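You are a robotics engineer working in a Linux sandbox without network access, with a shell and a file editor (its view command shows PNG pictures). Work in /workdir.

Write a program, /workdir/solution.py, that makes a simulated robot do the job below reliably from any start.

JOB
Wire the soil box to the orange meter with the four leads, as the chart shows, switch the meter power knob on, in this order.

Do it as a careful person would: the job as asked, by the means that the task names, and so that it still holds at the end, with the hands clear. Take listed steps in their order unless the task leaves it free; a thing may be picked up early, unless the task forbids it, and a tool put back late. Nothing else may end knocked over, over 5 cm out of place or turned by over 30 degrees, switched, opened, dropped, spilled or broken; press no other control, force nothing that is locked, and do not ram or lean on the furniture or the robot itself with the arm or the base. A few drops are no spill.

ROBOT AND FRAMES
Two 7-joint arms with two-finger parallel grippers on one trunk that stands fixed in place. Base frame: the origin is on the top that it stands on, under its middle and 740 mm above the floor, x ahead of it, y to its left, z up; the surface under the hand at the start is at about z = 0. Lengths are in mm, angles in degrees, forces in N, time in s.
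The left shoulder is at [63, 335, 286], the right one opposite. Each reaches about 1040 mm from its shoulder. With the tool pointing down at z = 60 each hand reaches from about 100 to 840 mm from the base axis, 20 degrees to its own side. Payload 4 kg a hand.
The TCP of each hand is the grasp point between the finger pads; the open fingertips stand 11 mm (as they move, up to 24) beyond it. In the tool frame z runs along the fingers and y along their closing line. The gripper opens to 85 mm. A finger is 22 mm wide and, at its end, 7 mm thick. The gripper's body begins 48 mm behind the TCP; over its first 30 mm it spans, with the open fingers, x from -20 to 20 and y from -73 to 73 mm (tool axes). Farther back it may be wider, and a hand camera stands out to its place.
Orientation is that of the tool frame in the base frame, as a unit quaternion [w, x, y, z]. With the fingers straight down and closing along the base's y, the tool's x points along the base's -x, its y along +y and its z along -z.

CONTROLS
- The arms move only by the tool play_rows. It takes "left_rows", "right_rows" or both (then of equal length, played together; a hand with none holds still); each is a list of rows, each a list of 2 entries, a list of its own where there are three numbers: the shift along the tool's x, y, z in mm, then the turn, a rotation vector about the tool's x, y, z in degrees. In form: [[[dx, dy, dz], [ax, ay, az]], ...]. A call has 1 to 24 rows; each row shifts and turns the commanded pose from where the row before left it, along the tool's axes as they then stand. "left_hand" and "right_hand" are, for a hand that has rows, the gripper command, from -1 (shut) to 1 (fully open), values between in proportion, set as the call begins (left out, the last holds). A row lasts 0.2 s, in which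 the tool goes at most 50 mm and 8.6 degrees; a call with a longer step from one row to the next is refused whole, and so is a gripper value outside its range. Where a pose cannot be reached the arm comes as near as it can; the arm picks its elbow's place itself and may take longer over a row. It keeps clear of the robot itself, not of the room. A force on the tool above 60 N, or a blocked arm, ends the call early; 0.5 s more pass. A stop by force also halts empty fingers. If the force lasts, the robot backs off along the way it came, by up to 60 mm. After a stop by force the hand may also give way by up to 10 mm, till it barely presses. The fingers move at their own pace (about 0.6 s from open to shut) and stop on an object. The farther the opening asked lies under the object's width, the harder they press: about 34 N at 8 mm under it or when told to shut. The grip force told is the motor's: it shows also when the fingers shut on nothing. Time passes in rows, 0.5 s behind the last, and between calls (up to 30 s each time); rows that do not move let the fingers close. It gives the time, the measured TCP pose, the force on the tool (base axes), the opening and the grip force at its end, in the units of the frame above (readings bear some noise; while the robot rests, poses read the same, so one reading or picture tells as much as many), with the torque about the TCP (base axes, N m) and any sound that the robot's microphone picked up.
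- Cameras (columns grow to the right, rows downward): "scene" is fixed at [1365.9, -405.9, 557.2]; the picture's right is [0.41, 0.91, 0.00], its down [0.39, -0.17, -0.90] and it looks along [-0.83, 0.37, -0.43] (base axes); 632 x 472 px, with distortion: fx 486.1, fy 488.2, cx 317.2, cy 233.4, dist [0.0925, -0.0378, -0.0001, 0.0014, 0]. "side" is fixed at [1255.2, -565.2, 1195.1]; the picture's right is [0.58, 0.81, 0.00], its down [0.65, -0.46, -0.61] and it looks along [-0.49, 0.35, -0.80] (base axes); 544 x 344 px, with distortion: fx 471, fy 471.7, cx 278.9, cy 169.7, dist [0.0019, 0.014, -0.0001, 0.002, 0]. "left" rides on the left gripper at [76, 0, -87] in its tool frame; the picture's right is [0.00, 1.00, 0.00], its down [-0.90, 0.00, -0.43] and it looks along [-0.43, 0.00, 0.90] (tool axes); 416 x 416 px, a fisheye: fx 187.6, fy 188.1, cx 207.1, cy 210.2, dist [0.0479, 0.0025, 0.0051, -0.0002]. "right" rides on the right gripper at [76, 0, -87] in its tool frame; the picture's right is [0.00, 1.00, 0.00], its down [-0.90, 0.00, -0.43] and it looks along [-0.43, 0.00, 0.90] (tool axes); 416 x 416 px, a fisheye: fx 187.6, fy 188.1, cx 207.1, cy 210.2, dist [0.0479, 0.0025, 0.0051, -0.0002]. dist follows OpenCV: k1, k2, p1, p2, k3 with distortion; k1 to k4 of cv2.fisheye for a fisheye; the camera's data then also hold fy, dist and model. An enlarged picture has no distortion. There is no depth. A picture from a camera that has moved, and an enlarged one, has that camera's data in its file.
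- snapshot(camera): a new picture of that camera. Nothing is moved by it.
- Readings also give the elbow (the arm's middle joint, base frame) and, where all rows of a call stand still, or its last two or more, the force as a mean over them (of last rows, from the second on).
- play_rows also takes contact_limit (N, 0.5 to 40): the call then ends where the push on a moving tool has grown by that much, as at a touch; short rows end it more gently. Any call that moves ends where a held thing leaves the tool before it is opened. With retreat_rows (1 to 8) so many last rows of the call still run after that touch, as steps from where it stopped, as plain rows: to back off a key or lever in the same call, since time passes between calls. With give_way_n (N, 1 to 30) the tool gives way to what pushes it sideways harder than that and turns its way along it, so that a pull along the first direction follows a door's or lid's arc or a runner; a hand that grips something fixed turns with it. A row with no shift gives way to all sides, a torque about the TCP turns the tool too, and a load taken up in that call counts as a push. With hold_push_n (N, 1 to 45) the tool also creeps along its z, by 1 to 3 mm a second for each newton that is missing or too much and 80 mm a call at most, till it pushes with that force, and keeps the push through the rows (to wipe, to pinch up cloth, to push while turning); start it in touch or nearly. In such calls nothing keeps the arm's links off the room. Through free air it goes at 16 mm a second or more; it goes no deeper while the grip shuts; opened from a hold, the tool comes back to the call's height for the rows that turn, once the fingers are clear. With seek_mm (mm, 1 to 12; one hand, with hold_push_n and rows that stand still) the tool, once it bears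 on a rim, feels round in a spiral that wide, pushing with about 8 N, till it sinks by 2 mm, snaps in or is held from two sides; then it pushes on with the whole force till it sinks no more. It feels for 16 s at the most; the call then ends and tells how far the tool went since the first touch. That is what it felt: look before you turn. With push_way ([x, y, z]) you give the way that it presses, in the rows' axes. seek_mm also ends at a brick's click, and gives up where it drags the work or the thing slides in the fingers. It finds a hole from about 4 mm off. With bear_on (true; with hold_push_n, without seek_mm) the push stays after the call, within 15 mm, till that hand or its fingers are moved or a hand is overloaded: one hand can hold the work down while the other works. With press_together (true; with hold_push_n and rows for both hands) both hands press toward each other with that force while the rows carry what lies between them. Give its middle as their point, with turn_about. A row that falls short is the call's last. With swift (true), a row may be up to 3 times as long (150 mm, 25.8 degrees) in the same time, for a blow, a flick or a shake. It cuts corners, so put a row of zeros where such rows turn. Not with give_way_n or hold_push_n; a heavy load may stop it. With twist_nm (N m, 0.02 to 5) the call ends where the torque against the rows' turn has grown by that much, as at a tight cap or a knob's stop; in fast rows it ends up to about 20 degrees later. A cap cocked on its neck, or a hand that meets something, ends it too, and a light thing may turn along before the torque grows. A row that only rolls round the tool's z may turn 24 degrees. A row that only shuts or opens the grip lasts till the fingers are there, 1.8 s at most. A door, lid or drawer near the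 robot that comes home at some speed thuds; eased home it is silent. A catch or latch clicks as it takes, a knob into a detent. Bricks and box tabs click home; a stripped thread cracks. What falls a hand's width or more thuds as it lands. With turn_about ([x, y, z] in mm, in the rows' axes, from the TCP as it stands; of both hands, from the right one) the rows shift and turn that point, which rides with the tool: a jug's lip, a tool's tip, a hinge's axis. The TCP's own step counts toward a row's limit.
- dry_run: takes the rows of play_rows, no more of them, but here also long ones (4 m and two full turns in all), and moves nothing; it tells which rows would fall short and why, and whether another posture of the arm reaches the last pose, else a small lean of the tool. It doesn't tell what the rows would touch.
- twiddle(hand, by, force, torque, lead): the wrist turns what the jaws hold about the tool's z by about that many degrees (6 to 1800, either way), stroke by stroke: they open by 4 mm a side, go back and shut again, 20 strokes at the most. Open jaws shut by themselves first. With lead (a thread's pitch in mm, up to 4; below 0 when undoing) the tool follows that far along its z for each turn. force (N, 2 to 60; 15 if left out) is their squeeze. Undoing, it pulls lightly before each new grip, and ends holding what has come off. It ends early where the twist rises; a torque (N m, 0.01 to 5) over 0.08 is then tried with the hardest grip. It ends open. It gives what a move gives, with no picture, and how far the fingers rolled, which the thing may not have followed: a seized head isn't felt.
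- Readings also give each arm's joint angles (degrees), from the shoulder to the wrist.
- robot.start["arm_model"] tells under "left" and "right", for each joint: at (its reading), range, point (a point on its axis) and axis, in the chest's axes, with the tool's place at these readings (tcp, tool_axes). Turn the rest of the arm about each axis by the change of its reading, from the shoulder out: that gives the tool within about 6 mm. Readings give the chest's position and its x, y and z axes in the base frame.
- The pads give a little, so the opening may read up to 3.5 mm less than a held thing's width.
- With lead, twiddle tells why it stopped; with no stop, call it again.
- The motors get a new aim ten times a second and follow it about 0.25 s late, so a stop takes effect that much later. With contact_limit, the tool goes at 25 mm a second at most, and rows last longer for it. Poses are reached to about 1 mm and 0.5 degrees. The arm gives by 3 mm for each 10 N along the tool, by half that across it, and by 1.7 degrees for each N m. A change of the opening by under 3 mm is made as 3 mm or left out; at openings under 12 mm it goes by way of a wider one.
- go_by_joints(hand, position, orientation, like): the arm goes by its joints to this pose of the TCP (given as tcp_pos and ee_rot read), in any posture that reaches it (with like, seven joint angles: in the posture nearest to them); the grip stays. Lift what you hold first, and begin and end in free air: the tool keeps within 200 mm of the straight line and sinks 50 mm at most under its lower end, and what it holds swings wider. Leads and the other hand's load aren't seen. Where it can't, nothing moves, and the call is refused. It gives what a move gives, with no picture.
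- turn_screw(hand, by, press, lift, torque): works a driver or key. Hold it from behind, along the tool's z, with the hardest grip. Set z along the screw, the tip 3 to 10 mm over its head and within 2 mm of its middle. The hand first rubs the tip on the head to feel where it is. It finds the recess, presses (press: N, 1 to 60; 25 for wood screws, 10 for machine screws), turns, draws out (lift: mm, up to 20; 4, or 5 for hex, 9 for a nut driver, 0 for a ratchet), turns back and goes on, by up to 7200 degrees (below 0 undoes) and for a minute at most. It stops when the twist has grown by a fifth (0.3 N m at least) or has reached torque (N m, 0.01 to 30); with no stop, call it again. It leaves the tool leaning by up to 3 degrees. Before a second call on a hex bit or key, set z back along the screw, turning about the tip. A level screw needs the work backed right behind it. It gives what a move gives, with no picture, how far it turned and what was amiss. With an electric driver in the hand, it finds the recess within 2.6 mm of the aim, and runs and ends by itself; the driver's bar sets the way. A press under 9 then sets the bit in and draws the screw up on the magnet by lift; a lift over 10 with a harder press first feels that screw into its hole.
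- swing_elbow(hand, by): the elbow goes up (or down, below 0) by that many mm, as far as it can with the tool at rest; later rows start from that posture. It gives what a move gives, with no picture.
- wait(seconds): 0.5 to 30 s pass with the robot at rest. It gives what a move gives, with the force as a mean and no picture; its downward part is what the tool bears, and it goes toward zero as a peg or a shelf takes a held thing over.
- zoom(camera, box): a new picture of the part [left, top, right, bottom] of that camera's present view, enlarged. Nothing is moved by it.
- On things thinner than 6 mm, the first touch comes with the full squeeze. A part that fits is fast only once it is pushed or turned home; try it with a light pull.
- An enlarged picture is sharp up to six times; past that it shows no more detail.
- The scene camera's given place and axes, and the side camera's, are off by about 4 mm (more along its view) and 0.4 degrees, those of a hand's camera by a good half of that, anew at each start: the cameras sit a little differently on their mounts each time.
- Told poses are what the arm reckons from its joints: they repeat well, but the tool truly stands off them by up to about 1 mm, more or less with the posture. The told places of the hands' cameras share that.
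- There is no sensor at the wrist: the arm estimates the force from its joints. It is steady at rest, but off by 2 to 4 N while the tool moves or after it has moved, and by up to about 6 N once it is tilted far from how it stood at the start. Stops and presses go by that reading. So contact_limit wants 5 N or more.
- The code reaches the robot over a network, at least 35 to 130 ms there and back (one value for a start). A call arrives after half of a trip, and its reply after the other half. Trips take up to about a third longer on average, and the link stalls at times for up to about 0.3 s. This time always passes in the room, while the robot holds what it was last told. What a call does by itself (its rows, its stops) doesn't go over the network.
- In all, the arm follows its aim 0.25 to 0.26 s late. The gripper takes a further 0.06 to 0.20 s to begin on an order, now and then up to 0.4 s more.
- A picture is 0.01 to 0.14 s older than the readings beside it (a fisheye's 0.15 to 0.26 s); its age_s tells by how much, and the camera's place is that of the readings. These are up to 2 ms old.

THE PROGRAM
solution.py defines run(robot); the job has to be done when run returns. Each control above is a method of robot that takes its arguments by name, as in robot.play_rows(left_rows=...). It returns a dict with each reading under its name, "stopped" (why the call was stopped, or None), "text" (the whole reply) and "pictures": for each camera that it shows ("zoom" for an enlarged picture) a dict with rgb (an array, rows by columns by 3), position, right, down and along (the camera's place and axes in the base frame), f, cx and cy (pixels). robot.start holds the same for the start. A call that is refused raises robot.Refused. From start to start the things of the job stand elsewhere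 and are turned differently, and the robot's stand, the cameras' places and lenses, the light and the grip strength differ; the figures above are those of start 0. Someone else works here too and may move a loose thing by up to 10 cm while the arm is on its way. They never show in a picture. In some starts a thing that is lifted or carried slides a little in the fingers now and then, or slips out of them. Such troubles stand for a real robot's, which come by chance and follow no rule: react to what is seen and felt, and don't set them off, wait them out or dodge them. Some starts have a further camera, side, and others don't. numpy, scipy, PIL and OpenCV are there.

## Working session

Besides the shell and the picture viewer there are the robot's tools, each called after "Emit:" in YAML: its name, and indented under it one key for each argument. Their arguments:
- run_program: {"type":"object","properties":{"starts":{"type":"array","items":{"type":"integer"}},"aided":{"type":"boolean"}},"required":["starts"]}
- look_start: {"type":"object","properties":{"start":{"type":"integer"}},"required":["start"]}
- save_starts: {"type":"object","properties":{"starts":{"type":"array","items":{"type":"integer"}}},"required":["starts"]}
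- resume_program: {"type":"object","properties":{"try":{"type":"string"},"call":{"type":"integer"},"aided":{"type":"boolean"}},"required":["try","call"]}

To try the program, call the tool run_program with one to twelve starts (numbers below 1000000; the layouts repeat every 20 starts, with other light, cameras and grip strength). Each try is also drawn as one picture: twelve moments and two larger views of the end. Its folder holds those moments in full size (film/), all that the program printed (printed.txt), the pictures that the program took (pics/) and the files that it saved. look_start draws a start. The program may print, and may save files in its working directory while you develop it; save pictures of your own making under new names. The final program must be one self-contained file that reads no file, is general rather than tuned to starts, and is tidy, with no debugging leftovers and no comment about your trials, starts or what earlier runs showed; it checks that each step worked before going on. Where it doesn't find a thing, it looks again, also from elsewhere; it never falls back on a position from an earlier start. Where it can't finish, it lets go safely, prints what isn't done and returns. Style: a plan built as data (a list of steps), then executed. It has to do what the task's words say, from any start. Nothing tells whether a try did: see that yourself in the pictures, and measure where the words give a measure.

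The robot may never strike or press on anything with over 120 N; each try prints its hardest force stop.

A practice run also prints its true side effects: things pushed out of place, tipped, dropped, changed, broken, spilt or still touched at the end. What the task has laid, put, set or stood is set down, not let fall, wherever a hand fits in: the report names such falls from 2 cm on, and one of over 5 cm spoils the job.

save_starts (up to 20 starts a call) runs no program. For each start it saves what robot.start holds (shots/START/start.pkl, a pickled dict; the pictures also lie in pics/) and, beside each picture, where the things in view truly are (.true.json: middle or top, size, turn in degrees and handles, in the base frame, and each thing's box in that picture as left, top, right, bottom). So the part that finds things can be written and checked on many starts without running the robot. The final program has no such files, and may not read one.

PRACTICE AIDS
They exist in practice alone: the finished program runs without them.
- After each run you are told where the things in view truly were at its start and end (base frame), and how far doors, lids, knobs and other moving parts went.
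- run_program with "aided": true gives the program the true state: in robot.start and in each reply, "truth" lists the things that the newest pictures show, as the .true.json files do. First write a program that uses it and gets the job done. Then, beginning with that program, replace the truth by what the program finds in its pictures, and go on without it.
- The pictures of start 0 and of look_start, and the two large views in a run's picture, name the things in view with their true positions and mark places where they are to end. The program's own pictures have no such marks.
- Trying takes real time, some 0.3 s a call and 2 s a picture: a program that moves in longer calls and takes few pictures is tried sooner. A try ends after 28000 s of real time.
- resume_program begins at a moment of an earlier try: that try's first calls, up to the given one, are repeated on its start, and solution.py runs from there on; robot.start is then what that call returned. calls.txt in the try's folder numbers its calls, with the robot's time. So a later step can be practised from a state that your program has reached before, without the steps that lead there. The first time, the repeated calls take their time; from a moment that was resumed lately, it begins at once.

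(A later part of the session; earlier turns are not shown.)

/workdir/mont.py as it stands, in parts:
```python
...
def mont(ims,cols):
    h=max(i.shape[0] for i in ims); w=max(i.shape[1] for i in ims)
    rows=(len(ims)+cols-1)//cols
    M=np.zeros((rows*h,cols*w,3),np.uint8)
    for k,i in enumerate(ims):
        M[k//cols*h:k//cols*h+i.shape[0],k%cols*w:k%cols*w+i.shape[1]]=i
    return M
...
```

Emit:
run_program:
  starts: [100,241,362,483,504,625,746,867,988,1009,2110,3211]

```text
start 100: the program ran to its end; ended at 536 s after 472 calls; force stops 0; side effects: none; picture: runs/021_start100/film.png
truly, at the start (base frame, mm): red lead middle [310.0, -225.0, 6.0]; red plug middle [473.0, -235.0, 10.0], turned -86.0 degrees; red plug middle [471.0, -195.0, 10.0], turned -87.0 degrees; yellow lead middle [826.0, -221.0, 6.0]; yellow plug middle [662.0, -226.0, 10.0], turned 85.0 degrees; yellow plug middle [666.0, -186.0, 10.0], turned 85.0 degrees; green lead middle [314.0, -305.0, 6.0]; green plug middle [478.0, -315.0, 10.0], turned -86.0 degrees; green plug middle [476.0, -275.0, 10.0], turned -87.0 degrees; blue lead middle [819.0, -300.0, 6.0]; blue plug middle [655.0, -306.0, 10.0], turned 85.0 degrees; blue plug middle [659.0, -266.0, 10.0], turned 85.0 degrees; meter power knob middle [470.0, -78.0, 97.0], turned to 0.0 degrees (shut 0.0, open 120.0); resistivity meter middle [410.0, -65.0, 44.0], turned 0.0 degrees; left lead tray middle [342.0, -263.0, 4.0], turned 3.0 degrees; wiring chart middle [559.0, 196.0, 133.0], turned 0.0 degrees
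truly, at the end (base frame, mm): red lead middle [478.0, -286.0, 16.0]; red plug middle [605.0, -140.0, 40.0], turned 0.0 degrees; red plug middle [335.0, -143.0, 40.0], turned 0.0 degrees; yellow lead middle [571.0, -248.0, 22.0]; yellow plug middle [435.0, -142.0, 40.0], turned 0.0 degrees; yellow plug middle [675.0, -140.0, 40.0], turned 0.0 degrees; green lead middle [619.0, -287.0, 16.0]; green plug middle [745.0, -140.0, 40.0], turned 0.0 degrees; green plug middle [485.0, -143.0, 40.0], turned 0.0 degrees; blue lead middle [599.0, -248.0, 20.0]; blue plug middle [385.0, -142.0, 40.0], turned 1.0 degrees; blue plug middle [815.0, -140.0, 40.0], turned -1.0 degrees; meter power knob middle [470.0, -78.0, 97.0], turned to 120.0 degrees (shut 0.0, open 120.0); soil box middle [710.0, -85.0, 35.0], turned 0.0 degrees; resistivity meter middle [410.0, -65.0, 44.0], turned 0.0 degrees; left lead tray middle [342.0, -263.0, 4.0], turned 3.0 degrees
truly, parts that move: meter power knob turns from 0 (shut) to 120 (open) degrees: 0 at the start, 0 to 120 on the way, 120 at the end
Done: get ready
Done: read the chart
Done: calibrate the hand camera
Done: plug the red lead into the meter
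Done: plug the yellow lead into the soil box
Done: plug the red lead into the soil box
Done: plug the blue lead into the soil box
Done: plug the green lead into the meter
Done: plug the blue lead into the meter
Done: plug the green lead into the soil box
Done: plug the yellow lead into the meter
Done: check the wiring
Done: switch the meter on
Done: take the hands away

start 241: the program ran to its end; ended at 511 s after 465 calls; force stops 0; side effects: none; picture: runs/021_start241/film.png
truly, at the start (base frame, mm): red lead middle [302.0, -200.0, 6.0]; red plug middle [465.0, -217.0, 10.0], turned -89.0 degrees; red plug middle [464.0, -177.0, 10.0], turned -89.0 degrees; yellow lead middle [804.0, -192.0, 6.0]; yellow plug middle [642.0, -213.0, 10.0], turned 90.0 degrees; yellow plug middle [642.0, -173.0, 10.0], turned 90.0 degrees; green lead middle [303.0, -280.0, 6.0]; green plug middle [466.0, -297.0, 10.0], turned -89.0 degrees; green plug middle [465.0, -258.0, 10.0], turned -89.0 degrees; blue lead middle [804.0, -272.0, 6.0]; blue plug middle [642.0, -293.0, 10.0], turned 90.0 degrees; blue plug middle [642.0, -253.0, 10.0], turned 90.0 degrees; meter power knob middle [470.0, -78.0, 97.0], turned to 0.0 degrees (shut 0.0, open 120.0); resistivity meter middle [410.0, -65.0, 44.0], turned 0.0 degrees; wiring chart middle [560.0, 200.0, 133.0], turned 0.0 degrees; left lead tray middle [332.0, -240.0, 4.0], turned 1.0 degrees
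truly, at the end (base frame, mm): red lead middle [473.0, -286.0, 16.0]; red plug middle [605.0, -140.0, 40.0], turned 0.0 degrees; red plug middle [335.0, -143.0, 40.0], turned 0.0 degrees; yellow lead middle [571.0, -243.0, 20.0]; yellow plug middle [435.0, -143.0, 40.0], turned 0.0 degrees; yellow plug middle [675.0, -140.0, 40.0], turned 0.0 degrees; green lead middle [611.0, -289.0, 16.0]; green plug middle [745.0, -141.0, 40.0], turned 0.0 degrees; green plug middle [485.0, -142.0, 40.0], turned 0.0 degrees; blue lead middle [598.0, -249.0, 21.0]; blue plug middle [385.0, -142.0, 40.0], turned 0.0 degrees; blue plug middle [815.0, -140.0, 40.0], turned -1.0 degrees; meter power knob middle [470.0, -78.0, 97.0], turned to 120.0 degrees (shut 0.0, open 120.0); soil box middle [710.0, -86.0, 35.0], turned 0.0 degrees; resistivity meter middle [410.0, -65.0, 44.0], turned 0.0 degrees; right lead tray middle [775.0, -232.0, 4.0], turned 0.0 degrees
truly, parts that move: meter power knob turns from 0 (shut) to 120 (open) degrees: 0 at the start, 0 to 120 on the way, 120 at the end
Done: get ready
Done: read the chart
Done: calibrate the hand camera
Done: plug the red lead into the meter
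Done: plug the yellow lead into the soil box
Done: plug the red lead into the soil box
Done: plug the blue lead into the soil box
Done: plug the green lead into the meter
Done: plug the blue lead into the meter
Done: plug the green lead into the soil box
Done: plug the yellow lead into the meter
Done: check the wiring
Done: switch the meter on
Done: take the hands away

start 362: the program ran to its end; ended at 523 s after 475 calls; force stops 0; side effects: none; picture: runs/021_start362/film.png
truly, at the start (base frame, mm): red lead middle [311.0, -210.0, 6.0]; red plug middle [474.0, -219.0, 10.0], turned -86.0 degrees; red plug middle [472.0, -179.0, 10.0], turned -86.0 degrees; yellow lead middle [805.0, -215.0, 6.0]; yellow plug middle [642.0, -236.0, 10.0], turned 90.0 degrees; yellow plug middle [642.0, -195.0, 10.0], turned 90.0 degrees; green lead middle [316.0, -289.0, 6.0]; green plug middle [479.0, -298.0, 10.0], turned -86.0 degrees; green plug middle [477.0, -259.0, 10.0], turned -86.0 degrees; blue lead middle [805.0, -295.0, 6.0]; blue plug middle [642.0, -316.0, 10.0], turned 90.0 degrees; blue plug middle [642.0, -275.0, 10.0], turned 90.0 degrees; meter power knob middle [470.0, -78.0, 97.0], turned to 0.0 degrees (shut 0.0, open 120.0); resistivity meter middle [410.0, -65.0, 44.0], turned 0.0 degrees; wiring chart middle [575.0, 198.0, 133.0], turned 0.0 degrees; left lead tray middle [343.0, -248.0, 4.0], turned 4.0 degrees
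truly, at the end (base frame, mm): red lead middle [476.0, -286.0, 16.0]; red plug middle [606.0, -141.0, 40.0], turned 0.0 degrees; red plug middle [335.0, -143.0, 40.0], turned 0.0 degrees; yellow lead middle [569.0, -251.0, 19.0]; yellow plug middle [435.0, -143.0, 40.0], turned 0.0 degrees; yellow plug middle [676.0, -142.0, 40.0], turned 0.0 degrees; green lead middle [622.0, -287.0, 17.0]; green plug middle [746.0, -141.0, 40.0], turned 0.0 degrees; green plug middle [485.0, -143.0, 40.0], turned 0.0 degrees; blue lead middle [599.0, -248.0, 20.0]; blue plug middle [385.0, -142.0, 40.0], turned 1.0 degrees; blue plug middle [815.0, -141.0, 40.0], turned -1.0 degrees; meter power knob middle [470.0, -78.0, 97.0], turned to 120.0 degrees (shut 0.0, open 120.0); soil box middle [711.0, -86.0, 35.0], turned 0.0 degrees; resistivity meter middle [410.0, -65.0, 44.0], turned 0.0 degrees; right lead tray middle [775.0, -255.0, 4.0], turned 0.0 degrees
truly, parts that move: meter power knob turns from 0 (shut) to 120 (open) degrees: 0 at the start, 0 to 120 on the way, 120 at the end
Done: get ready
Done: read the chart
Done: calibrate the hand camera
Done: plug the red lead into the meter
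Done: plug the yellow lead into the soil box
Done: plug the red lead into the soil box
Done: plug the blue lead into the soil box
Done: plug the green lead into the meter
Done: plug the blue lead into the meter
Done: plug the green lead into the soil box
Done: plug the yellow lead into the meter
Done: check the wiring
Done: switch the meter on
Done: take the hands away

start 483: the program ran to its end; ended at 513 s after 467 calls; force stops 0; side effects: none; picture: runs/021_start483/film.png
truly, at the start (base frame, mm): red lead middle [306.0, -198.0, 6.0]; red plug middle [469.0, -215.0, 10.0], turned -89.0 degrees; red plug middle [468.0, -175.0, 10.0], turned -89.0 degrees; yellow lead middle [809.0, -197.0, 6.0]; yellow plug middle [647.0, -224.0, 10.0], turned 93.0 degrees; yellow plug middle [645.0, -184.0, 10.0], turned 93.0 degrees; green lead middle [308.0, -278.0, 6.0]; green plug middle [471.0, -295.0, 10.0], turned -89.0 degrees; green plug middle [470.0, -255.0, 10.0], turned -89.0 degrees; blue lead middle [812.0, -276.0, 6.0]; blue plug middle [651.0, -304.0, 10.0], turned 93.0 degrees; blue plug middle [649.0, -264.0, 10.0], turned 93.0 degrees; meter power knob middle [470.0, -78.0, 97.0], turned to 0.0 degrees (shut 0.0, open 120.0); resistivity meter middle [410.0, -65.0, 44.0], turned 0.0 degrees; wiring chart middle [549.0, 208.0, 133.0], turned -1.0 degrees; left lead tray middle [337.0, -238.0, 4.0], turned 1.0 degrees
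truly, at the end (base frame, mm): red lead middle [473.0, -286.0, 16.0]; red plug middle [605.0, -140.0, 40.0], turned 0.0 degrees; red plug middle [335.0, -143.0, 40.0], turned 0.0 degrees; yellow lead middle [570.0, -248.0, 20.0]; yellow plug middle [435.0, -142.0, 40.0], turned 0.0 degrees; yellow plug middle [675.0, -141.0, 40.0], turned 0.0 degrees; green lead middle [612.0, -289.0, 16.0]; green plug middle [745.0, -141.0, 40.0], turned 0.0 degrees; green plug middle [485.0, -142.0, 40.0], turned 0.0 degrees; blue lead middle [599.0, -247.0, 21.0]; blue plug middle [385.0, -143.0, 40.0], turned 1.0 degrees; blue plug middle [815.0, -141.0, 40.0], turned -1.0 degrees; meter power knob middle [470.0, -78.0, 97.0], turned to 120.0 degrees (shut 0.0, open 120.0); soil box middle [711.0, -86.0, 35.0], turned 0.0 degrees; resistivity meter middle [410.0, -65.0, 44.0], turned 0.0 degrees; right lead tray middle [781.0, -238.0, 4.0], turned 3.0 degrees
truly, parts that move: meter power knob turns from 0 (shut) to 120 (open) degrees: 0 at the start, 0 to 120 on the way, 120 at the end
Done: get ready
Done: read the chart
Done: calibrate the hand camera
Done: plug the red lead into the meter
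Done: plug the yellow lead into the soil box
Done: plug the red lead into the soil box
Done: plug the blue lead into the soil box
Done: plug the green lead into the meter
Done: plug the blue lead into the meter
Done: plug the green lead into the soil box
Done: plug the yellow lead into the meter
Done: check the wiring
Done: switch the meter on
Done: take the hands away

start 504: the program ran to its end; ended at 519 s after 473 calls; force stops 0; side effects: none; picture: runs/021_start504/film.png
truly, at the start (base frame, mm): red lead middle [314.0, -215.0, 6.0]; red plug middle [476.0, -232.0, 10.0], turned -89.0 degrees; red plug middle [476.0, -192.0, 10.0], turned -89.0 degrees; yellow lead middle [818.0, -210.0, 6.0]; yellow plug middle [655.0, -230.0, 10.0], turned 90.0 degrees; yellow plug middle [655.0, -190.0, 10.0], turned 90.0 degrees; green lead middle [315.0, -295.0, 6.0]; green plug middle [478.0, -312.0, 10.0], turned -89.0 degrees; green plug middle [477.0, -272.0, 10.0], turned -89.0 degrees; blue lead middle [817.0, -290.0, 6.0]; blue plug middle [655.0, -310.0, 10.0], turned 90.0 degrees; blue plug middle [655.0, -270.0, 10.0], turned 90.0 degrees; meter power knob middle [470.0, -78.0, 97.0], turned to 0.0 degrees (shut 0.0, open 120.0); wiring chart middle [571.0, 204.0, 133.0], turned 3.0 degrees; resistivity meter middle [410.0, -65.0, 44.0], turned 0.0 degrees
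truly, at the end (base frame, mm): red lead middle [478.0, -286.0, 16.0]; red plug middle [606.0, -140.0, 40.0], turned 0.0 degrees; red plug middle [335.0, -143.0, 40.0], turned 0.0 degrees; yellow lead middle [569.0, -251.0, 22.0]; yellow plug middle [435.0, -143.0, 40.0], turned 0.0 degrees; yellow plug middle [676.0, -140.0, 40.0], turned 0.0 degrees; green lead middle [620.0, -288.0, 17.0]; green plug middle [746.0, -140.0, 40.0], turned 0.0 degrees; green plug middle [485.0, -143.0, 40.0], turned 0.0 degrees; blue lead middle [599.0, -249.0, 20.0]; blue plug middle [385.0, -143.0, 40.0], turned 1.0 degrees; blue plug middle [815.0, -142.0, 40.0], turned -1.0 degrees; meter power knob middle [470.0, -78.0, 97.0], turned to 120.0 degrees (shut 0.0, open 120.0); soil box middle [711.0, -86.0, 35.0], turned 0.0 degrees; resistivity meter middle [410.0, -65.0, 44.0], turned 0.0 degrees; left lead tray middle [345.0, -255.0, 4.0], turned 1.0 degrees
truly, parts that move: meter power knob turns from 0 (shut) to 120 (open) degrees: 0 at the start, 0 to 120 on the way, 120 at the end
Done: get ready
Done: read the chart
Done: calibrate the hand camera
Done: plug the red lead into the meter
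Done: plug the yellow lead into the soil box
Done: plug the red lead into the soil box
Done: plug the blue lead into the soil box
Done: plug the green lead into the meter
Done: plug the blue lead into the meter
Done: plug the green lead into the soil box
Done: plug the yellow lead into the meter
Done: check the wiring
Done: switch the meter on
Done: take the hands away

start 625: the program ran to its end; ended at 526 s after 459 calls; force stops 0; side effects: none; picture: runs/021_start625/film.png
truly, at the start (base frame, mm): red lead middle [308.0, -221.0, 6.0]; red plug middle [472.0, -226.0, 10.0], turned -85.0 degrees; red plug middle [469.0, -187.0, 10.0], turned -85.0 degrees; yellow lead middle [817.0, -225.0, 6.0]; yellow plug middle [653.0, -231.0, 10.0], turned 85.0 degrees; yellow plug middle [656.0, -191.0, 10.0], turned 85.0 degrees; green lead middle [315.0, -300.0, 6.0]; green plug middle [479.0, -306.0, 10.0], turned -85.0 degrees; green plug middle [475.0, -266.0, 10.0], turned -85.0 degrees; blue lead middle [810.0, -304.0, 6.0]; blue plug middle [646.0, -311.0, 10.0], turned 85.0 degrees; blue plug middle [649.0, -271.0, 10.0], turned 85.0 degrees; meter power knob middle [470.0, -78.0, 97.0], turned to 0.0 degrees (shut 0.0, open 120.0); resistivity meter middle [410.0, -65.0, 44.0], turned 0.0 degrees; wiring chart middle [552.0, 197.0, 133.0], turned 1.0 degrees; left lead tray middle [341.0, -258.0, 4.0], turned 5.0 degrees
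truly, at the end (base frame, mm): red lead middle [477.0, -286.0, 16.0]; red plug middle [606.0, -140.0, 40.0], turned 0.0 degrees; red plug middle [335.0, -142.0, 40.0], turned 0.0 degrees; yellow lead middle [571.0, -248.0, 19.0]; yellow plug middle [435.0, -142.0, 40.0], turned 0.0 degrees; yellow plug middle [676.0, -138.0, 40.0], turned 0.0 degrees; green lead middle [621.0, -286.0, 17.0]; green plug middle [746.0, -137.0, 40.0], turned 0.0 degrees; green plug middle [485.0, -144.0, 40.0], turned 0.0 degrees; blue lead middle [600.0, -247.0, 21.0]; blue plug middle [385.0, -143.0, 40.0], turned 1.0 degrees; blue plug middle [816.0, -136.0, 40.0], turned 0.0 degrees; meter power knob middle [470.0, -78.0, 97.0], turned to 120.0 degrees (shut 0.0, open 120.0); soil box middle [710.0, -83.0, 35.0], turned 1.0 degrees; resistivity meter middle [410.0, -65.0, 44.0], turned 0.0 degrees; wiring chart middle [552.0, 197.0, 133.0], turned 1.0 degrees
truly, parts that move: meter power knob turns from 0 (shut) to 120 (open) degrees: 0 at the start, 0 to 120 on the way, 120 at the end
Done: get ready
Done: read the chart
Done: calibrate the hand camera
Done: plug the red lead into the meter
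Done: plug the yellow lead into the soil box
Done: plug the red lead into the soil box
Done: plug the blue lead into the soil box
Done: plug the green lead into the meter
Done: plug the blue lead into the meter
Done: plug the green lead into the soil box
Done: plug the yellow lead into the meter
Done: check the wiring
Done: switch the meter on
Done: take the hands away

start 746: the program ran to its end; ended at 556 s after 469 calls; force stops 0; side effects: none; picture: runs/021_start746/film.png
truly, at the start (base frame, mm): red lead middle [311.0, -207.0, 6.0]; red plug middle [473.0, -232.0, 10.0], turned -92.0 degrees; red plug middle [474.0, -192.0, 10.0], turned -92.0 degrees; yellow lead middle [805.0, -205.0, 6.0]; yellow plug middle [642.0, -225.0, 10.0], turned 90.0 degrees; yellow plug middle [642.0, -185.0, 10.0], turned 90.0 degrees; green lead middle [308.0, -286.0, 6.0]; green plug middle [470.0, -312.0, 10.0], turned -92.0 degrees; green plug middle [471.0, -272.0, 10.0], turned -92.0 degrees; blue lead middle [805.0, -285.0, 6.0]; blue plug middle [642.0, -305.0, 10.0], turned 90.0 degrees; blue plug middle [642.0, -265.0, 10.0], turned 90.0 degrees; meter power knob middle [470.0, -78.0, 97.0], turned to 0.0 degrees (shut 0.0, open 120.0); resistivity meter middle [410.0, -65.0, 44.0], turned 0.0 degrees; wiring chart middle [599.0, 206.0, 133.0], turned 4.0 degrees; left lead tray middle [339.0, -248.0, 4.0], turned -2.0 degrees
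truly, at the end (base frame, mm): red lead middle [481.0, -286.0, 17.0]; red plug middle [606.0, -141.0, 40.0], turned 0.0 degrees; red plug middle [335.0, -143.0, 40.0], turned 0.0 degrees; yellow lead middle [570.0, -247.0, 19.0]; yellow plug middle [435.0, -142.0, 40.0], turned 0.0 degrees; yellow plug middle [676.0, -141.0, 40.0], turned 0.0 degrees; green lead middle [616.0, -288.0, 16.0]; green plug middle [746.0, -141.0, 40.0], turned 0.0 degrees; green plug middle [485.0, -142.0, 40.0], turned 0.0 degrees; blue lead middle [599.0, -249.0, 21.0]; blue plug middle [385.0, -144.0, 40.0], turned 1.0 degrees; blue plug middle [816.0, -141.0, 40.0], turned -1.0 degrees; meter power knob middle [470.0, -78.0, 97.0], turned to 120.0 degrees (shut 0.0, open 120.0); soil box middle [711.0, -86.0, 35.0], turned 0.0 degrees; resistivity meter middle [410.0, -65.0, 44.0], turned 0.0 degrees; right lead tray middle [775.0, -245.0, 4.0], turned 0.0 degrees
truly, parts that move: meter power knob turns from 0 (shut) to 120 (open) degrees: 0 at the start, 0 to 120 on the way, 120 at the end
Done: get ready
Done: read the chart
Done: calibrate the hand camera
Done: plug the red lead into the meter
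Done: plug the yellow lead into the soil box
Done: plug the red lead into the soil box
Done: plug the blue lead into the soil box
Done: plug the green lead into the meter
Done: plug the blue lead into the meter
Done: plug the green lead into the soil box
Done: plug the yellow lead into the meter
Done: check the wiring
Done: switch the meter on
Done: take the hands away

start 867: the program ran to its end; ended at 520 s after 467 calls; force stops 0; side effects: none; picture: runs/021_start867/film.png
truly, at the start (base frame, mm): red lead middle [310.0, -206.0, 6.0]; red plug middle [471.0, -236.0, 10.0], turned -94.0 degrees; red plug middle [474.0, -196.0, 10.0], turned -94.0 degrees; yellow lead middle [808.0, -226.0, 6.0]; yellow plug middle [645.0, -238.0, 10.0], turned 87.0 degrees; yellow plug middle [647.0, -198.0, 10.0], turned 87.0 degrees; green lead middle [305.0, -286.0, 6.0]; green plug middle [466.0, -316.0, 10.0], turned -94.0 degrees; green plug middle [468.0, -276.0, 10.0], turned -94.0 degrees; blue lead middle [804.0, -305.0, 6.0]; blue plug middle [641.0, -318.0, 10.0], turned 87.0 degrees; blue plug middle [643.0, -278.0, 10.0], turned 87.0 degrees; meter power knob middle [466.0, -74.0, 97.0], turned to 0.0 degrees (shut 0.0, open 120.0); wiring chart middle [532.0, 201.0, 133.0], turned 0.0 degrees; resistivity meter middle [406.0, -60.0, 44.0], turned -1.0 degrees; left lead tray middle [337.0, -248.0, 4.0], turned -4.0 degrees
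truly, at the end (base frame, mm): red lead middle [471.0, -280.0, 17.0]; red plug middle [600.0, -134.0, 40.0], turned -1.0 degrees; red plug middle [330.0, -136.0, 40.0], turned -1.0 degrees; yellow lead middle [547.0, -281.0, 17.0]; yellow plug middle [430.0, -138.0, 40.0], turned -1.0 degrees; yellow plug middle [670.0, -136.0, 40.0], turned -1.0 degrees; green lead middle [611.0, -286.0, 17.0]; green plug middle [739.0, -138.0, 40.0], turned -2.0 degrees; green plug middle [480.0, -139.0, 40.0], turned -1.0 degrees; blue lead middle [591.0, -246.0, 21.0]; blue plug middle [380.0, -136.0, 40.0], turned -1.0 degrees; blue plug middle [809.0, -139.0, 40.0], turned -2.0 degrees; meter power knob middle [466.0, -74.0, 97.0], turned to 120.0 degrees (shut 0.0, open 120.0); soil box middle [706.0, -82.0, 35.0], turned -1.0 degrees; right lead tray middle [777.0, -264.0, 4.0], turned -3.0 degrees; resistivity meter middle [406.0, -60.0, 44.0], turned -1.0 degrees
truly, parts that move: meter power knob turns from 0 (shut) to 120 (open) degrees: 0 at the start, 0 to 120 on the way, 120 at the end
Done: get ready
Done: read the chart
Done: calibrate the hand camera
Done: plug the red lead into the meter
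Done: plug the yellow lead into the soil box
Done: plug the red lead into the soil box
Done: plug the blue lead into the soil box
Done: plug the green lead into the meter
Done: plug the blue lead into the meter
Done: plug the green lead into the soil box
Done: plug the yellow lead into the meter
Done: check the wiring
Done: switch the meter on
Done: take the hands away

start 988: the program ran to its end; ended at 555 s after 476 calls; force stops 0; side effects: none; picture: runs/021_start988/film.png
truly, at the start (base frame, mm): red lead middle [295.0, -194.0, 6.0]; red plug middle [458.0, -210.0, 10.0], turned -89.0 degrees; red plug middle [457.0, -171.0, 10.0], turned -89.0 degrees; yellow lead middle [805.0, -228.0, 6.0]; yellow plug middle [642.0, -241.0, 10.0], turned 87.0 degrees; yellow plug middle [644.0, -201.0, 10.0], turned 87.0 degrees; green lead middle [296.0, -273.0, 6.0]; green plug middle [459.0, -290.0, 10.0], turned -89.0 degrees; green plug middle [459.0, -251.0, 10.0], turned -89.0 degrees; blue lead middle [801.0, -307.0, 6.0]; blue plug middle [638.0, -320.0, 10.0], turned 87.0 degrees; blue plug middle [640.0, -280.0, 10.0], turned 87.0 degrees; meter power knob middle [470.0, -78.0, 97.0], turned to 0.0 degrees (shut 0.0, open 120.0); resistivity meter middle [410.0, -65.0, 44.0], turned 0.0 degrees; wiring chart middle [581.0, 209.0, 133.0], turned 1.0 degrees; left lead tray middle [326.0, -233.0, 4.0], turned 1.0 degrees
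truly, at the end (base frame, mm): red lead middle [475.0, -285.0, 16.0]; red plug middle [606.0, -139.0, 40.0], turned 0.0 degrees; red plug middle [335.0, -142.0, 40.0], turned 0.0 degrees; yellow lead middle [570.0, -251.0, 19.0]; yellow plug middle [435.0, -142.0, 40.0], turned 0.0 degrees; yellow plug middle [676.0, -138.0, 40.0], turned 0.0 degrees; green lead middle [618.0, -287.0, 17.0]; green plug middle [746.0, -138.0, 40.0], turned 0.0 degrees; green plug middle [485.0, -142.0, 40.0], turned 0.0 degrees; blue lead middle [599.0, -248.0, 21.0]; blue plug middle [385.0, -142.0, 40.0], turned 1.0 degrees; blue plug middle [816.0, -138.0, 40.0], turned 0.0 degrees; meter power knob middle [470.0, -78.0, 97.0], turned to 120.0 degrees (shut 0.0, open 120.0); soil box middle [711.0, -84.0, 35.0], turned 0.0 degrees; resistivity meter middle [410.0, -65.0, 44.0], turned 0.0 degrees; right lead tray middle [774.0, -266.0, 4.0], turned -3.0 degrees
truly, parts that move: meter power knob turns from 0 (shut) to 120 (open) degrees: 0 at the start, 0 to 120 on the way, 120 at the end
Done: get ready
Done: read the chart
Done: calibrate the hand camera
Done: plug the red lead into the meter
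Done: plug the yellow lead into the soil box
Done: plug the red lead into the soil box
Done: plug the blue lead into the soil box
Done: plug the green lead into the meter
Done: plug the blue lead into the meter
Done: plug the green lead into the soil box
Done: plug the yellow lead into the meter
Done: check the wiring
Done: switch the meter on
Done: take the hands away

start 1009: the program ran to its end; ended at 528 s after 477 calls; force stops 0; side effects: none; picture: runs/021_start1009/film.png
truly, at the start (base frame, mm): red lead middle [300.0, -218.0, 6.0]; red plug middle [463.0, -218.0, 10.0], turned -83.0 degrees; red plug middle [459.0, -178.0, 10.0], turned -83.0 degrees; yellow lead middle [811.0, -212.0, 6.0]; yellow plug middle [648.0, -233.0, 10.0], turned 90.0 degrees; yellow plug middle [648.0, -193.0, 10.0], turned 90.0 degrees; green lead middle [309.0, -297.0, 6.0]; green plug middle [473.0, -297.0, 10.0], turned -83.0 degrees; green plug middle [468.0, -258.0, 10.0], turned -83.0 degrees; blue lead middle [811.0, -292.0, 6.0]; blue plug middle [649.0, -313.0, 10.0], turned 90.0 degrees; blue plug middle [649.0, -273.0, 10.0], turned 90.0 degrees; meter power knob middle [470.0, -78.0, 97.0], turned to 0.0 degrees (shut 0.0, open 120.0); resistivity meter middle [410.0, -65.0, 44.0], turned 0.0 degrees; wiring chart middle [531.0, 205.0, 133.0], turned 0.0 degrees; left lead tray middle [334.0, -254.0, 4.0], turned 7.0 degrees
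truly, at the end (base frame, mm): red lead middle [473.0, -286.0, 16.0]; red plug middle [606.0, -140.0, 40.0], turned 0.0 degrees; red plug middle [335.0, -142.0, 40.0], turned 0.0 degrees; yellow lead middle [570.0, -250.0, 19.0]; yellow plug middle [435.0, -142.0, 40.0], turned 0.0 degrees; yellow plug middle [676.0, -141.0, 40.0], turned 0.0 degrees; green lead middle [617.0, -288.0, 17.0]; green plug middle [746.0, -141.0, 40.0], turned 0.0 degrees; green plug middle [485.0, -142.0, 40.0], turned 0.0 degrees; blue lead middle [599.0, -248.0, 21.0]; blue plug middle [385.0, -142.0, 40.0], turned 0.0 degrees; blue plug middle [815.0, -141.0, 40.0], turned -1.0 degrees; meter power knob middle [470.0, -78.0, 97.0], turned to 120.0 degrees (shut 0.0, open 120.0); soil box middle [711.0, -86.0, 35.0], turned 0.0 degrees; resistivity meter middle [410.0, -65.0, 44.0], turned 0.0 degrees; right lead tray middle [782.0, -253.0, 4.0], turned 0.0 degrees
truly, parts that move: meter power knob turns from 0 (shut) to 120 (open) degrees: 0 at the start, 0 to 120 on the way, 120 at the end
Done: get ready
Done: read the chart
Done: calibrate the hand camera
Done: plug the red lead into the meter
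Done: plug the yellow lead into the soil box
Done: plug the red lead into the soil box
Done: plug the blue lead into the soil box
Done: plug the green lead into the meter
Done: plug the blue lead into the meter
Done: plug the green lead into the soil box
Done: plug the yellow lead into the meter
Done: check the wiring
Done: switch the meter on
Done: take the hands away

start 2110: the program ran to its end; ended at 543 s after 481 calls; force stops 0; side effects: none; picture: runs/021_start2110/film.png
truly, at the start (base frame, mm): red lead middle [295.0, -209.0, 6.0]; red plug middle [456.0, -237.0, 10.0], turned -93.0 degrees; red plug middle [458.0, -197.0, 10.0], turned -93.0 degrees; yellow lead middle [821.0, -219.0, 6.0]; yellow plug middle [657.0, -231.0, 10.0], turned 87.0 degrees; yellow plug middle [659.0, -191.0, 10.0], turned 87.0 degrees; green lead middle [290.0, -289.0, 6.0]; green plug middle [452.0, -317.0, 10.0], turned -93.0 degrees; green plug middle [454.0, -277.0, 10.0], turned -93.0 degrees; blue lead middle [817.0, -299.0, 6.0]; blue plug middle [653.0, -311.0, 10.0], turned 87.0 degrees; blue plug middle [655.0, -271.0, 10.0], turned 87.0 degrees; meter power knob middle [470.0, -78.0, 97.0], turned to 0.0 degrees (shut 0.0, open 120.0); wiring chart middle [498.0, 206.0, 133.0], turned 0.0 degrees; resistivity meter middle [410.0, -65.0, 44.0], turned 0.0 degrees; left lead tray middle [322.0, -251.0, 4.0], turned -3.0 degrees
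truly, at the end (base frame, mm): red lead middle [475.0, -285.0, 16.0]; red plug middle [605.0, -140.0, 40.0], turned 0.0 degrees; red plug middle [335.0, -142.0, 40.0], turned 0.0 degrees; yellow lead middle [566.0, -258.0, 17.0]; yellow plug middle [435.0, -142.0, 40.0], turned 0.0 degrees; yellow plug middle [675.0, -140.0, 40.0], turned 0.0 degrees; green lead middle [618.0, -288.0, 16.0]; green plug middle [745.0, -141.0, 40.0], turned 0.0 degrees; green plug middle [485.0, -142.0, 40.0], turned 0.0 degrees; blue lead middle [597.0, -251.0, 21.0]; blue plug middle [385.0, -142.0, 40.0], turned 0.0 degrees; blue plug middle [815.0, -141.0, 40.0], turned -1.0 degrees; meter power knob middle [470.0, -78.0, 97.0], turned to 120.0 degrees (shut 0.0, open 120.0); soil box middle [710.0, -86.0, 35.0], turned 0.0 degrees; wiring chart middle [498.0, 206.0, 133.0], turned 0.0 degrees; resistivity meter middle [410.0, -65.0, 44.0], turned 0.0 degrees
truly, parts that move: meter power knob turns from 0 (shut) to 120 (open) degrees: 0 at the start, 0 to 120 on the way, 120 at the end
Done: get ready
Done: read the chart
Done: calibrate the hand camera
Done: plug the red lead into the meter
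Done: plug the yellow lead into the soil box
Done: plug the red lead into the soil box
Done: plug the blue lead into the soil box
Done: plug the green lead into the meter
Done: plug the blue lead into the meter
Done: plug the green lead into the soil box
Done: plug the yellow lead into the meter
Done: check the wiring
Done: switch the meter on
Done: take the hands away

start 3211: the program ran to its end; ended at 509 s after 465 calls; force stops 0; side effects: none; picture: runs/021_start3211/film.png
truly, at the start (base frame, mm): red lead middle [316.0, -215.0, 6.0]; red plug middle [478.0, -234.0, 10.0], turned -90.0 degrees; red plug middle [478.0, -194.0, 10.0], turned -90.0 degrees; yellow lead middle [805.0, -215.0, 6.0]; yellow plug middle [642.0, -235.0, 10.0], turned 90.0 degrees; yellow plug middle [642.0, -195.0, 10.0], turned 90.0 degrees; green lead middle [315.0, -295.0, 6.0]; green plug middle [478.0, -314.0, 10.0], turned -90.0 degrees; green plug middle [478.0, -274.0, 10.0], turned -90.0 degrees; blue lead middle [805.0, -295.0, 6.0]; blue plug middle [642.0, -315.0, 10.0], turned 90.0 degrees; blue plug middle [642.0, -275.0, 10.0], turned 90.0 degrees; meter power knob middle [470.0, -78.0, 97.0], turned to 0.0 degrees (shut 0.0, open 120.0); wiring chart middle [529.0, 206.0, 133.0], turned 0.0 degrees; resistivity meter middle [410.0, -65.0, 44.0], turned 0.0 degrees; left lead tray middle [345.0, -255.0, 4.0], turned 0.0 degrees
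truly, at the end (base frame, mm): red lead middle [479.0, -287.0, 17.0]; red plug middle [606.0, -142.0, 40.0], turned 0.0 degrees; red plug middle [335.0, -143.0, 40.0], turned 0.0 degrees; yellow lead middle [570.0, -251.0, 19.0]; yellow plug middle [435.0, -142.0, 40.0], turned 0.0 degrees; yellow plug middle [676.0, -140.0, 40.0], turned 0.0 degrees; green lead middle [619.0, -288.0, 17.0]; green plug middle [746.0, -141.0, 40.0], turned 0.0 degrees; green plug middle [485.0, -142.0, 40.0], turned 0.0 degrees; blue lead middle [599.0, -248.0, 21.0]; blue plug middle [385.0, -142.0, 40.0], turned 1.0 degrees; blue plug middle [816.0, -141.0, 40.0], turned -1.0 degrees; meter power knob middle [470.0, -78.0, 97.0], turned to 120.0 degrees (shut 0.0, open 120.0); wiring chart middle [529.0, 206.0, 133.0], turned 0.0 degrees; soil box middle [711.0, -86.0, 35.0], turned 0.0 degrees; resistivity meter middle [410.0, -65.0, 44.0], turned 0.0 degrees
truly, parts that move: meter power knob turns from 0 (shut) to 120 (open) degrees: 0 at the start, 0 to 120 on the way, 120 at the end
Done: get ready
Done: read the chart
Done: calibrate the hand camera
Done: plug the red lead into the meter
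Done: plug the yellow lead into the soil box
Done: plug the red lead into the soil box
Done: plug the blue lead into the soil box
Done: plug the green lead into the meter
Done: plug the blue lead into the meter
Done: plug the green lead into the soil box
Done: plug the yellow lead into the meter
Done: check the wiring
Done: switch the meter on
Done: take the hands away
```

```bash
cd /workdir && ls runs/021_start100/pics | head -8; ls runs/021_start100/pics | tail -8; ls runs/021_start100/film; cat mont.py
```

```text
000_left.json
000_left.png
000_right.json
000_right.png
000_scene.json
000_scene.png
000_side.json
000_side.png
504_zoom.json
504_zoom.png
505_zoom.json
505_zoom.png
508_zoom.json
508_zoom.png
517_zoom.json
517_zoom.png
00_0s.png
01_33s.png
02_64s.png
03_85s.png
04_108s.png
05_137s.png
06_180s.png
07_228s.png
08_281s.png
09_348s.png
10_453s.png
11_536s.png
import pickle,cv2,numpy as np,sys
def mont(ims,cols):
    h=max(i.shape[0] for i in ims); w=max(i.shape[1] for i in ims)
    rows=(len(ims)+cols-1)//cols
    M=np.zeros((rows*h,cols*w,3),np.uint8)
    for k,i in enumerate(ims):
        M[k//cols*h:k//cols*h+i.shape[0],k%cols*w:k%cols*w+i.shape[1]]=i
    return M
if __name__=='__main__':
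  for g in range(0,20,6):
    ims=[]
    for s in range(g,min(g+6,20)):
        d=pickle.load(open(f'shots/{s}/start.pkl','rb'))
        i=d['pictures']['scene']['rgb'][...,::-1].copy()
        cv2.putText(i,str(s),(5,25),0,1,(0,0,255),2)
        ims.append(i)
    cv2.imwrite(f'pics/m{g}.png',mont(ims,3))
```

View /workdir/runs/021_start867/film.png

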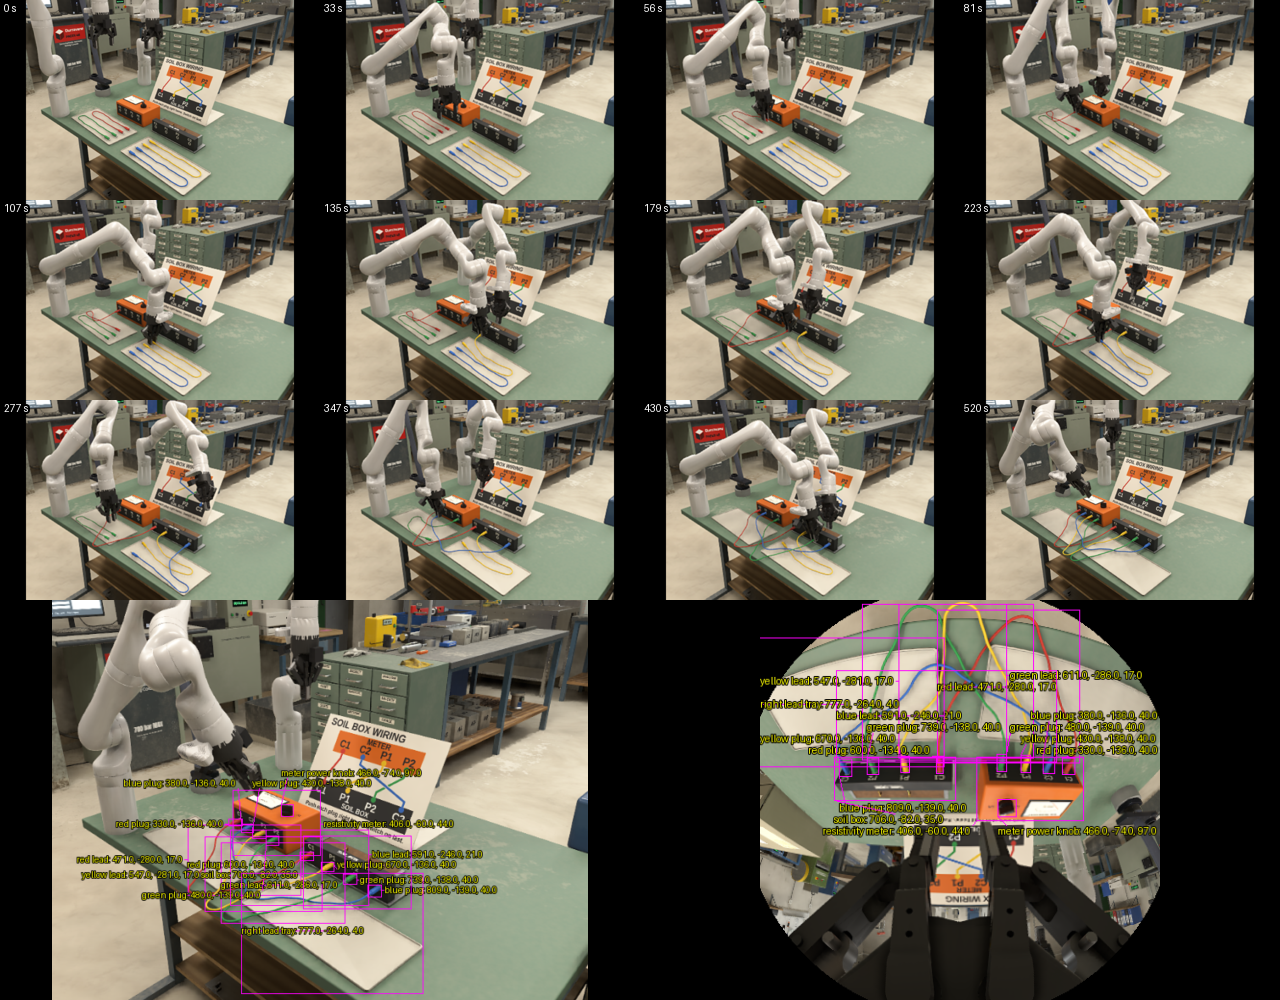

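```bash
cd /workdir && cat > chk.py <<'EOF'
import sys,glob,cv2,numpy as np
from mont import mont
ims=[]
for d in sorted(glob.glob(f'runs/{sys.argv[1]}_start*'),key=lambda d:int(d.split('start')[1])):
    z=sorted(glob.glob(d+'/pics/*_zoom.png'),key=lambda f:int(f.split('/')[-1].split('_')[0]))
    def ld(f,w,h): return cv2.resize(cv2.imread(f)[::-1,::-1],(w,h),interpolation=cv2.INTER_AREA)
    chart=ld(z[0],260,170); m,b=ld(z[-4],330,110),ld(z[-3],330,110); k=ld(z[-1],110,110)
    im=np.zeros((224,710,3),np.uint8); im[:170,:260]=chart; im[:110,262:592]=m; im[112:222,262:592]=b; im[:110,594:704]=k
    cv2.putText(im,d.split('start')[1],(5,205),0,.9,(255,255,255),2); ims.append(im)
cv2.imwrite('/tmp/a.png',mont(ims,2))
EOF
python3 chk.py 021
```

```text
(no output)
```

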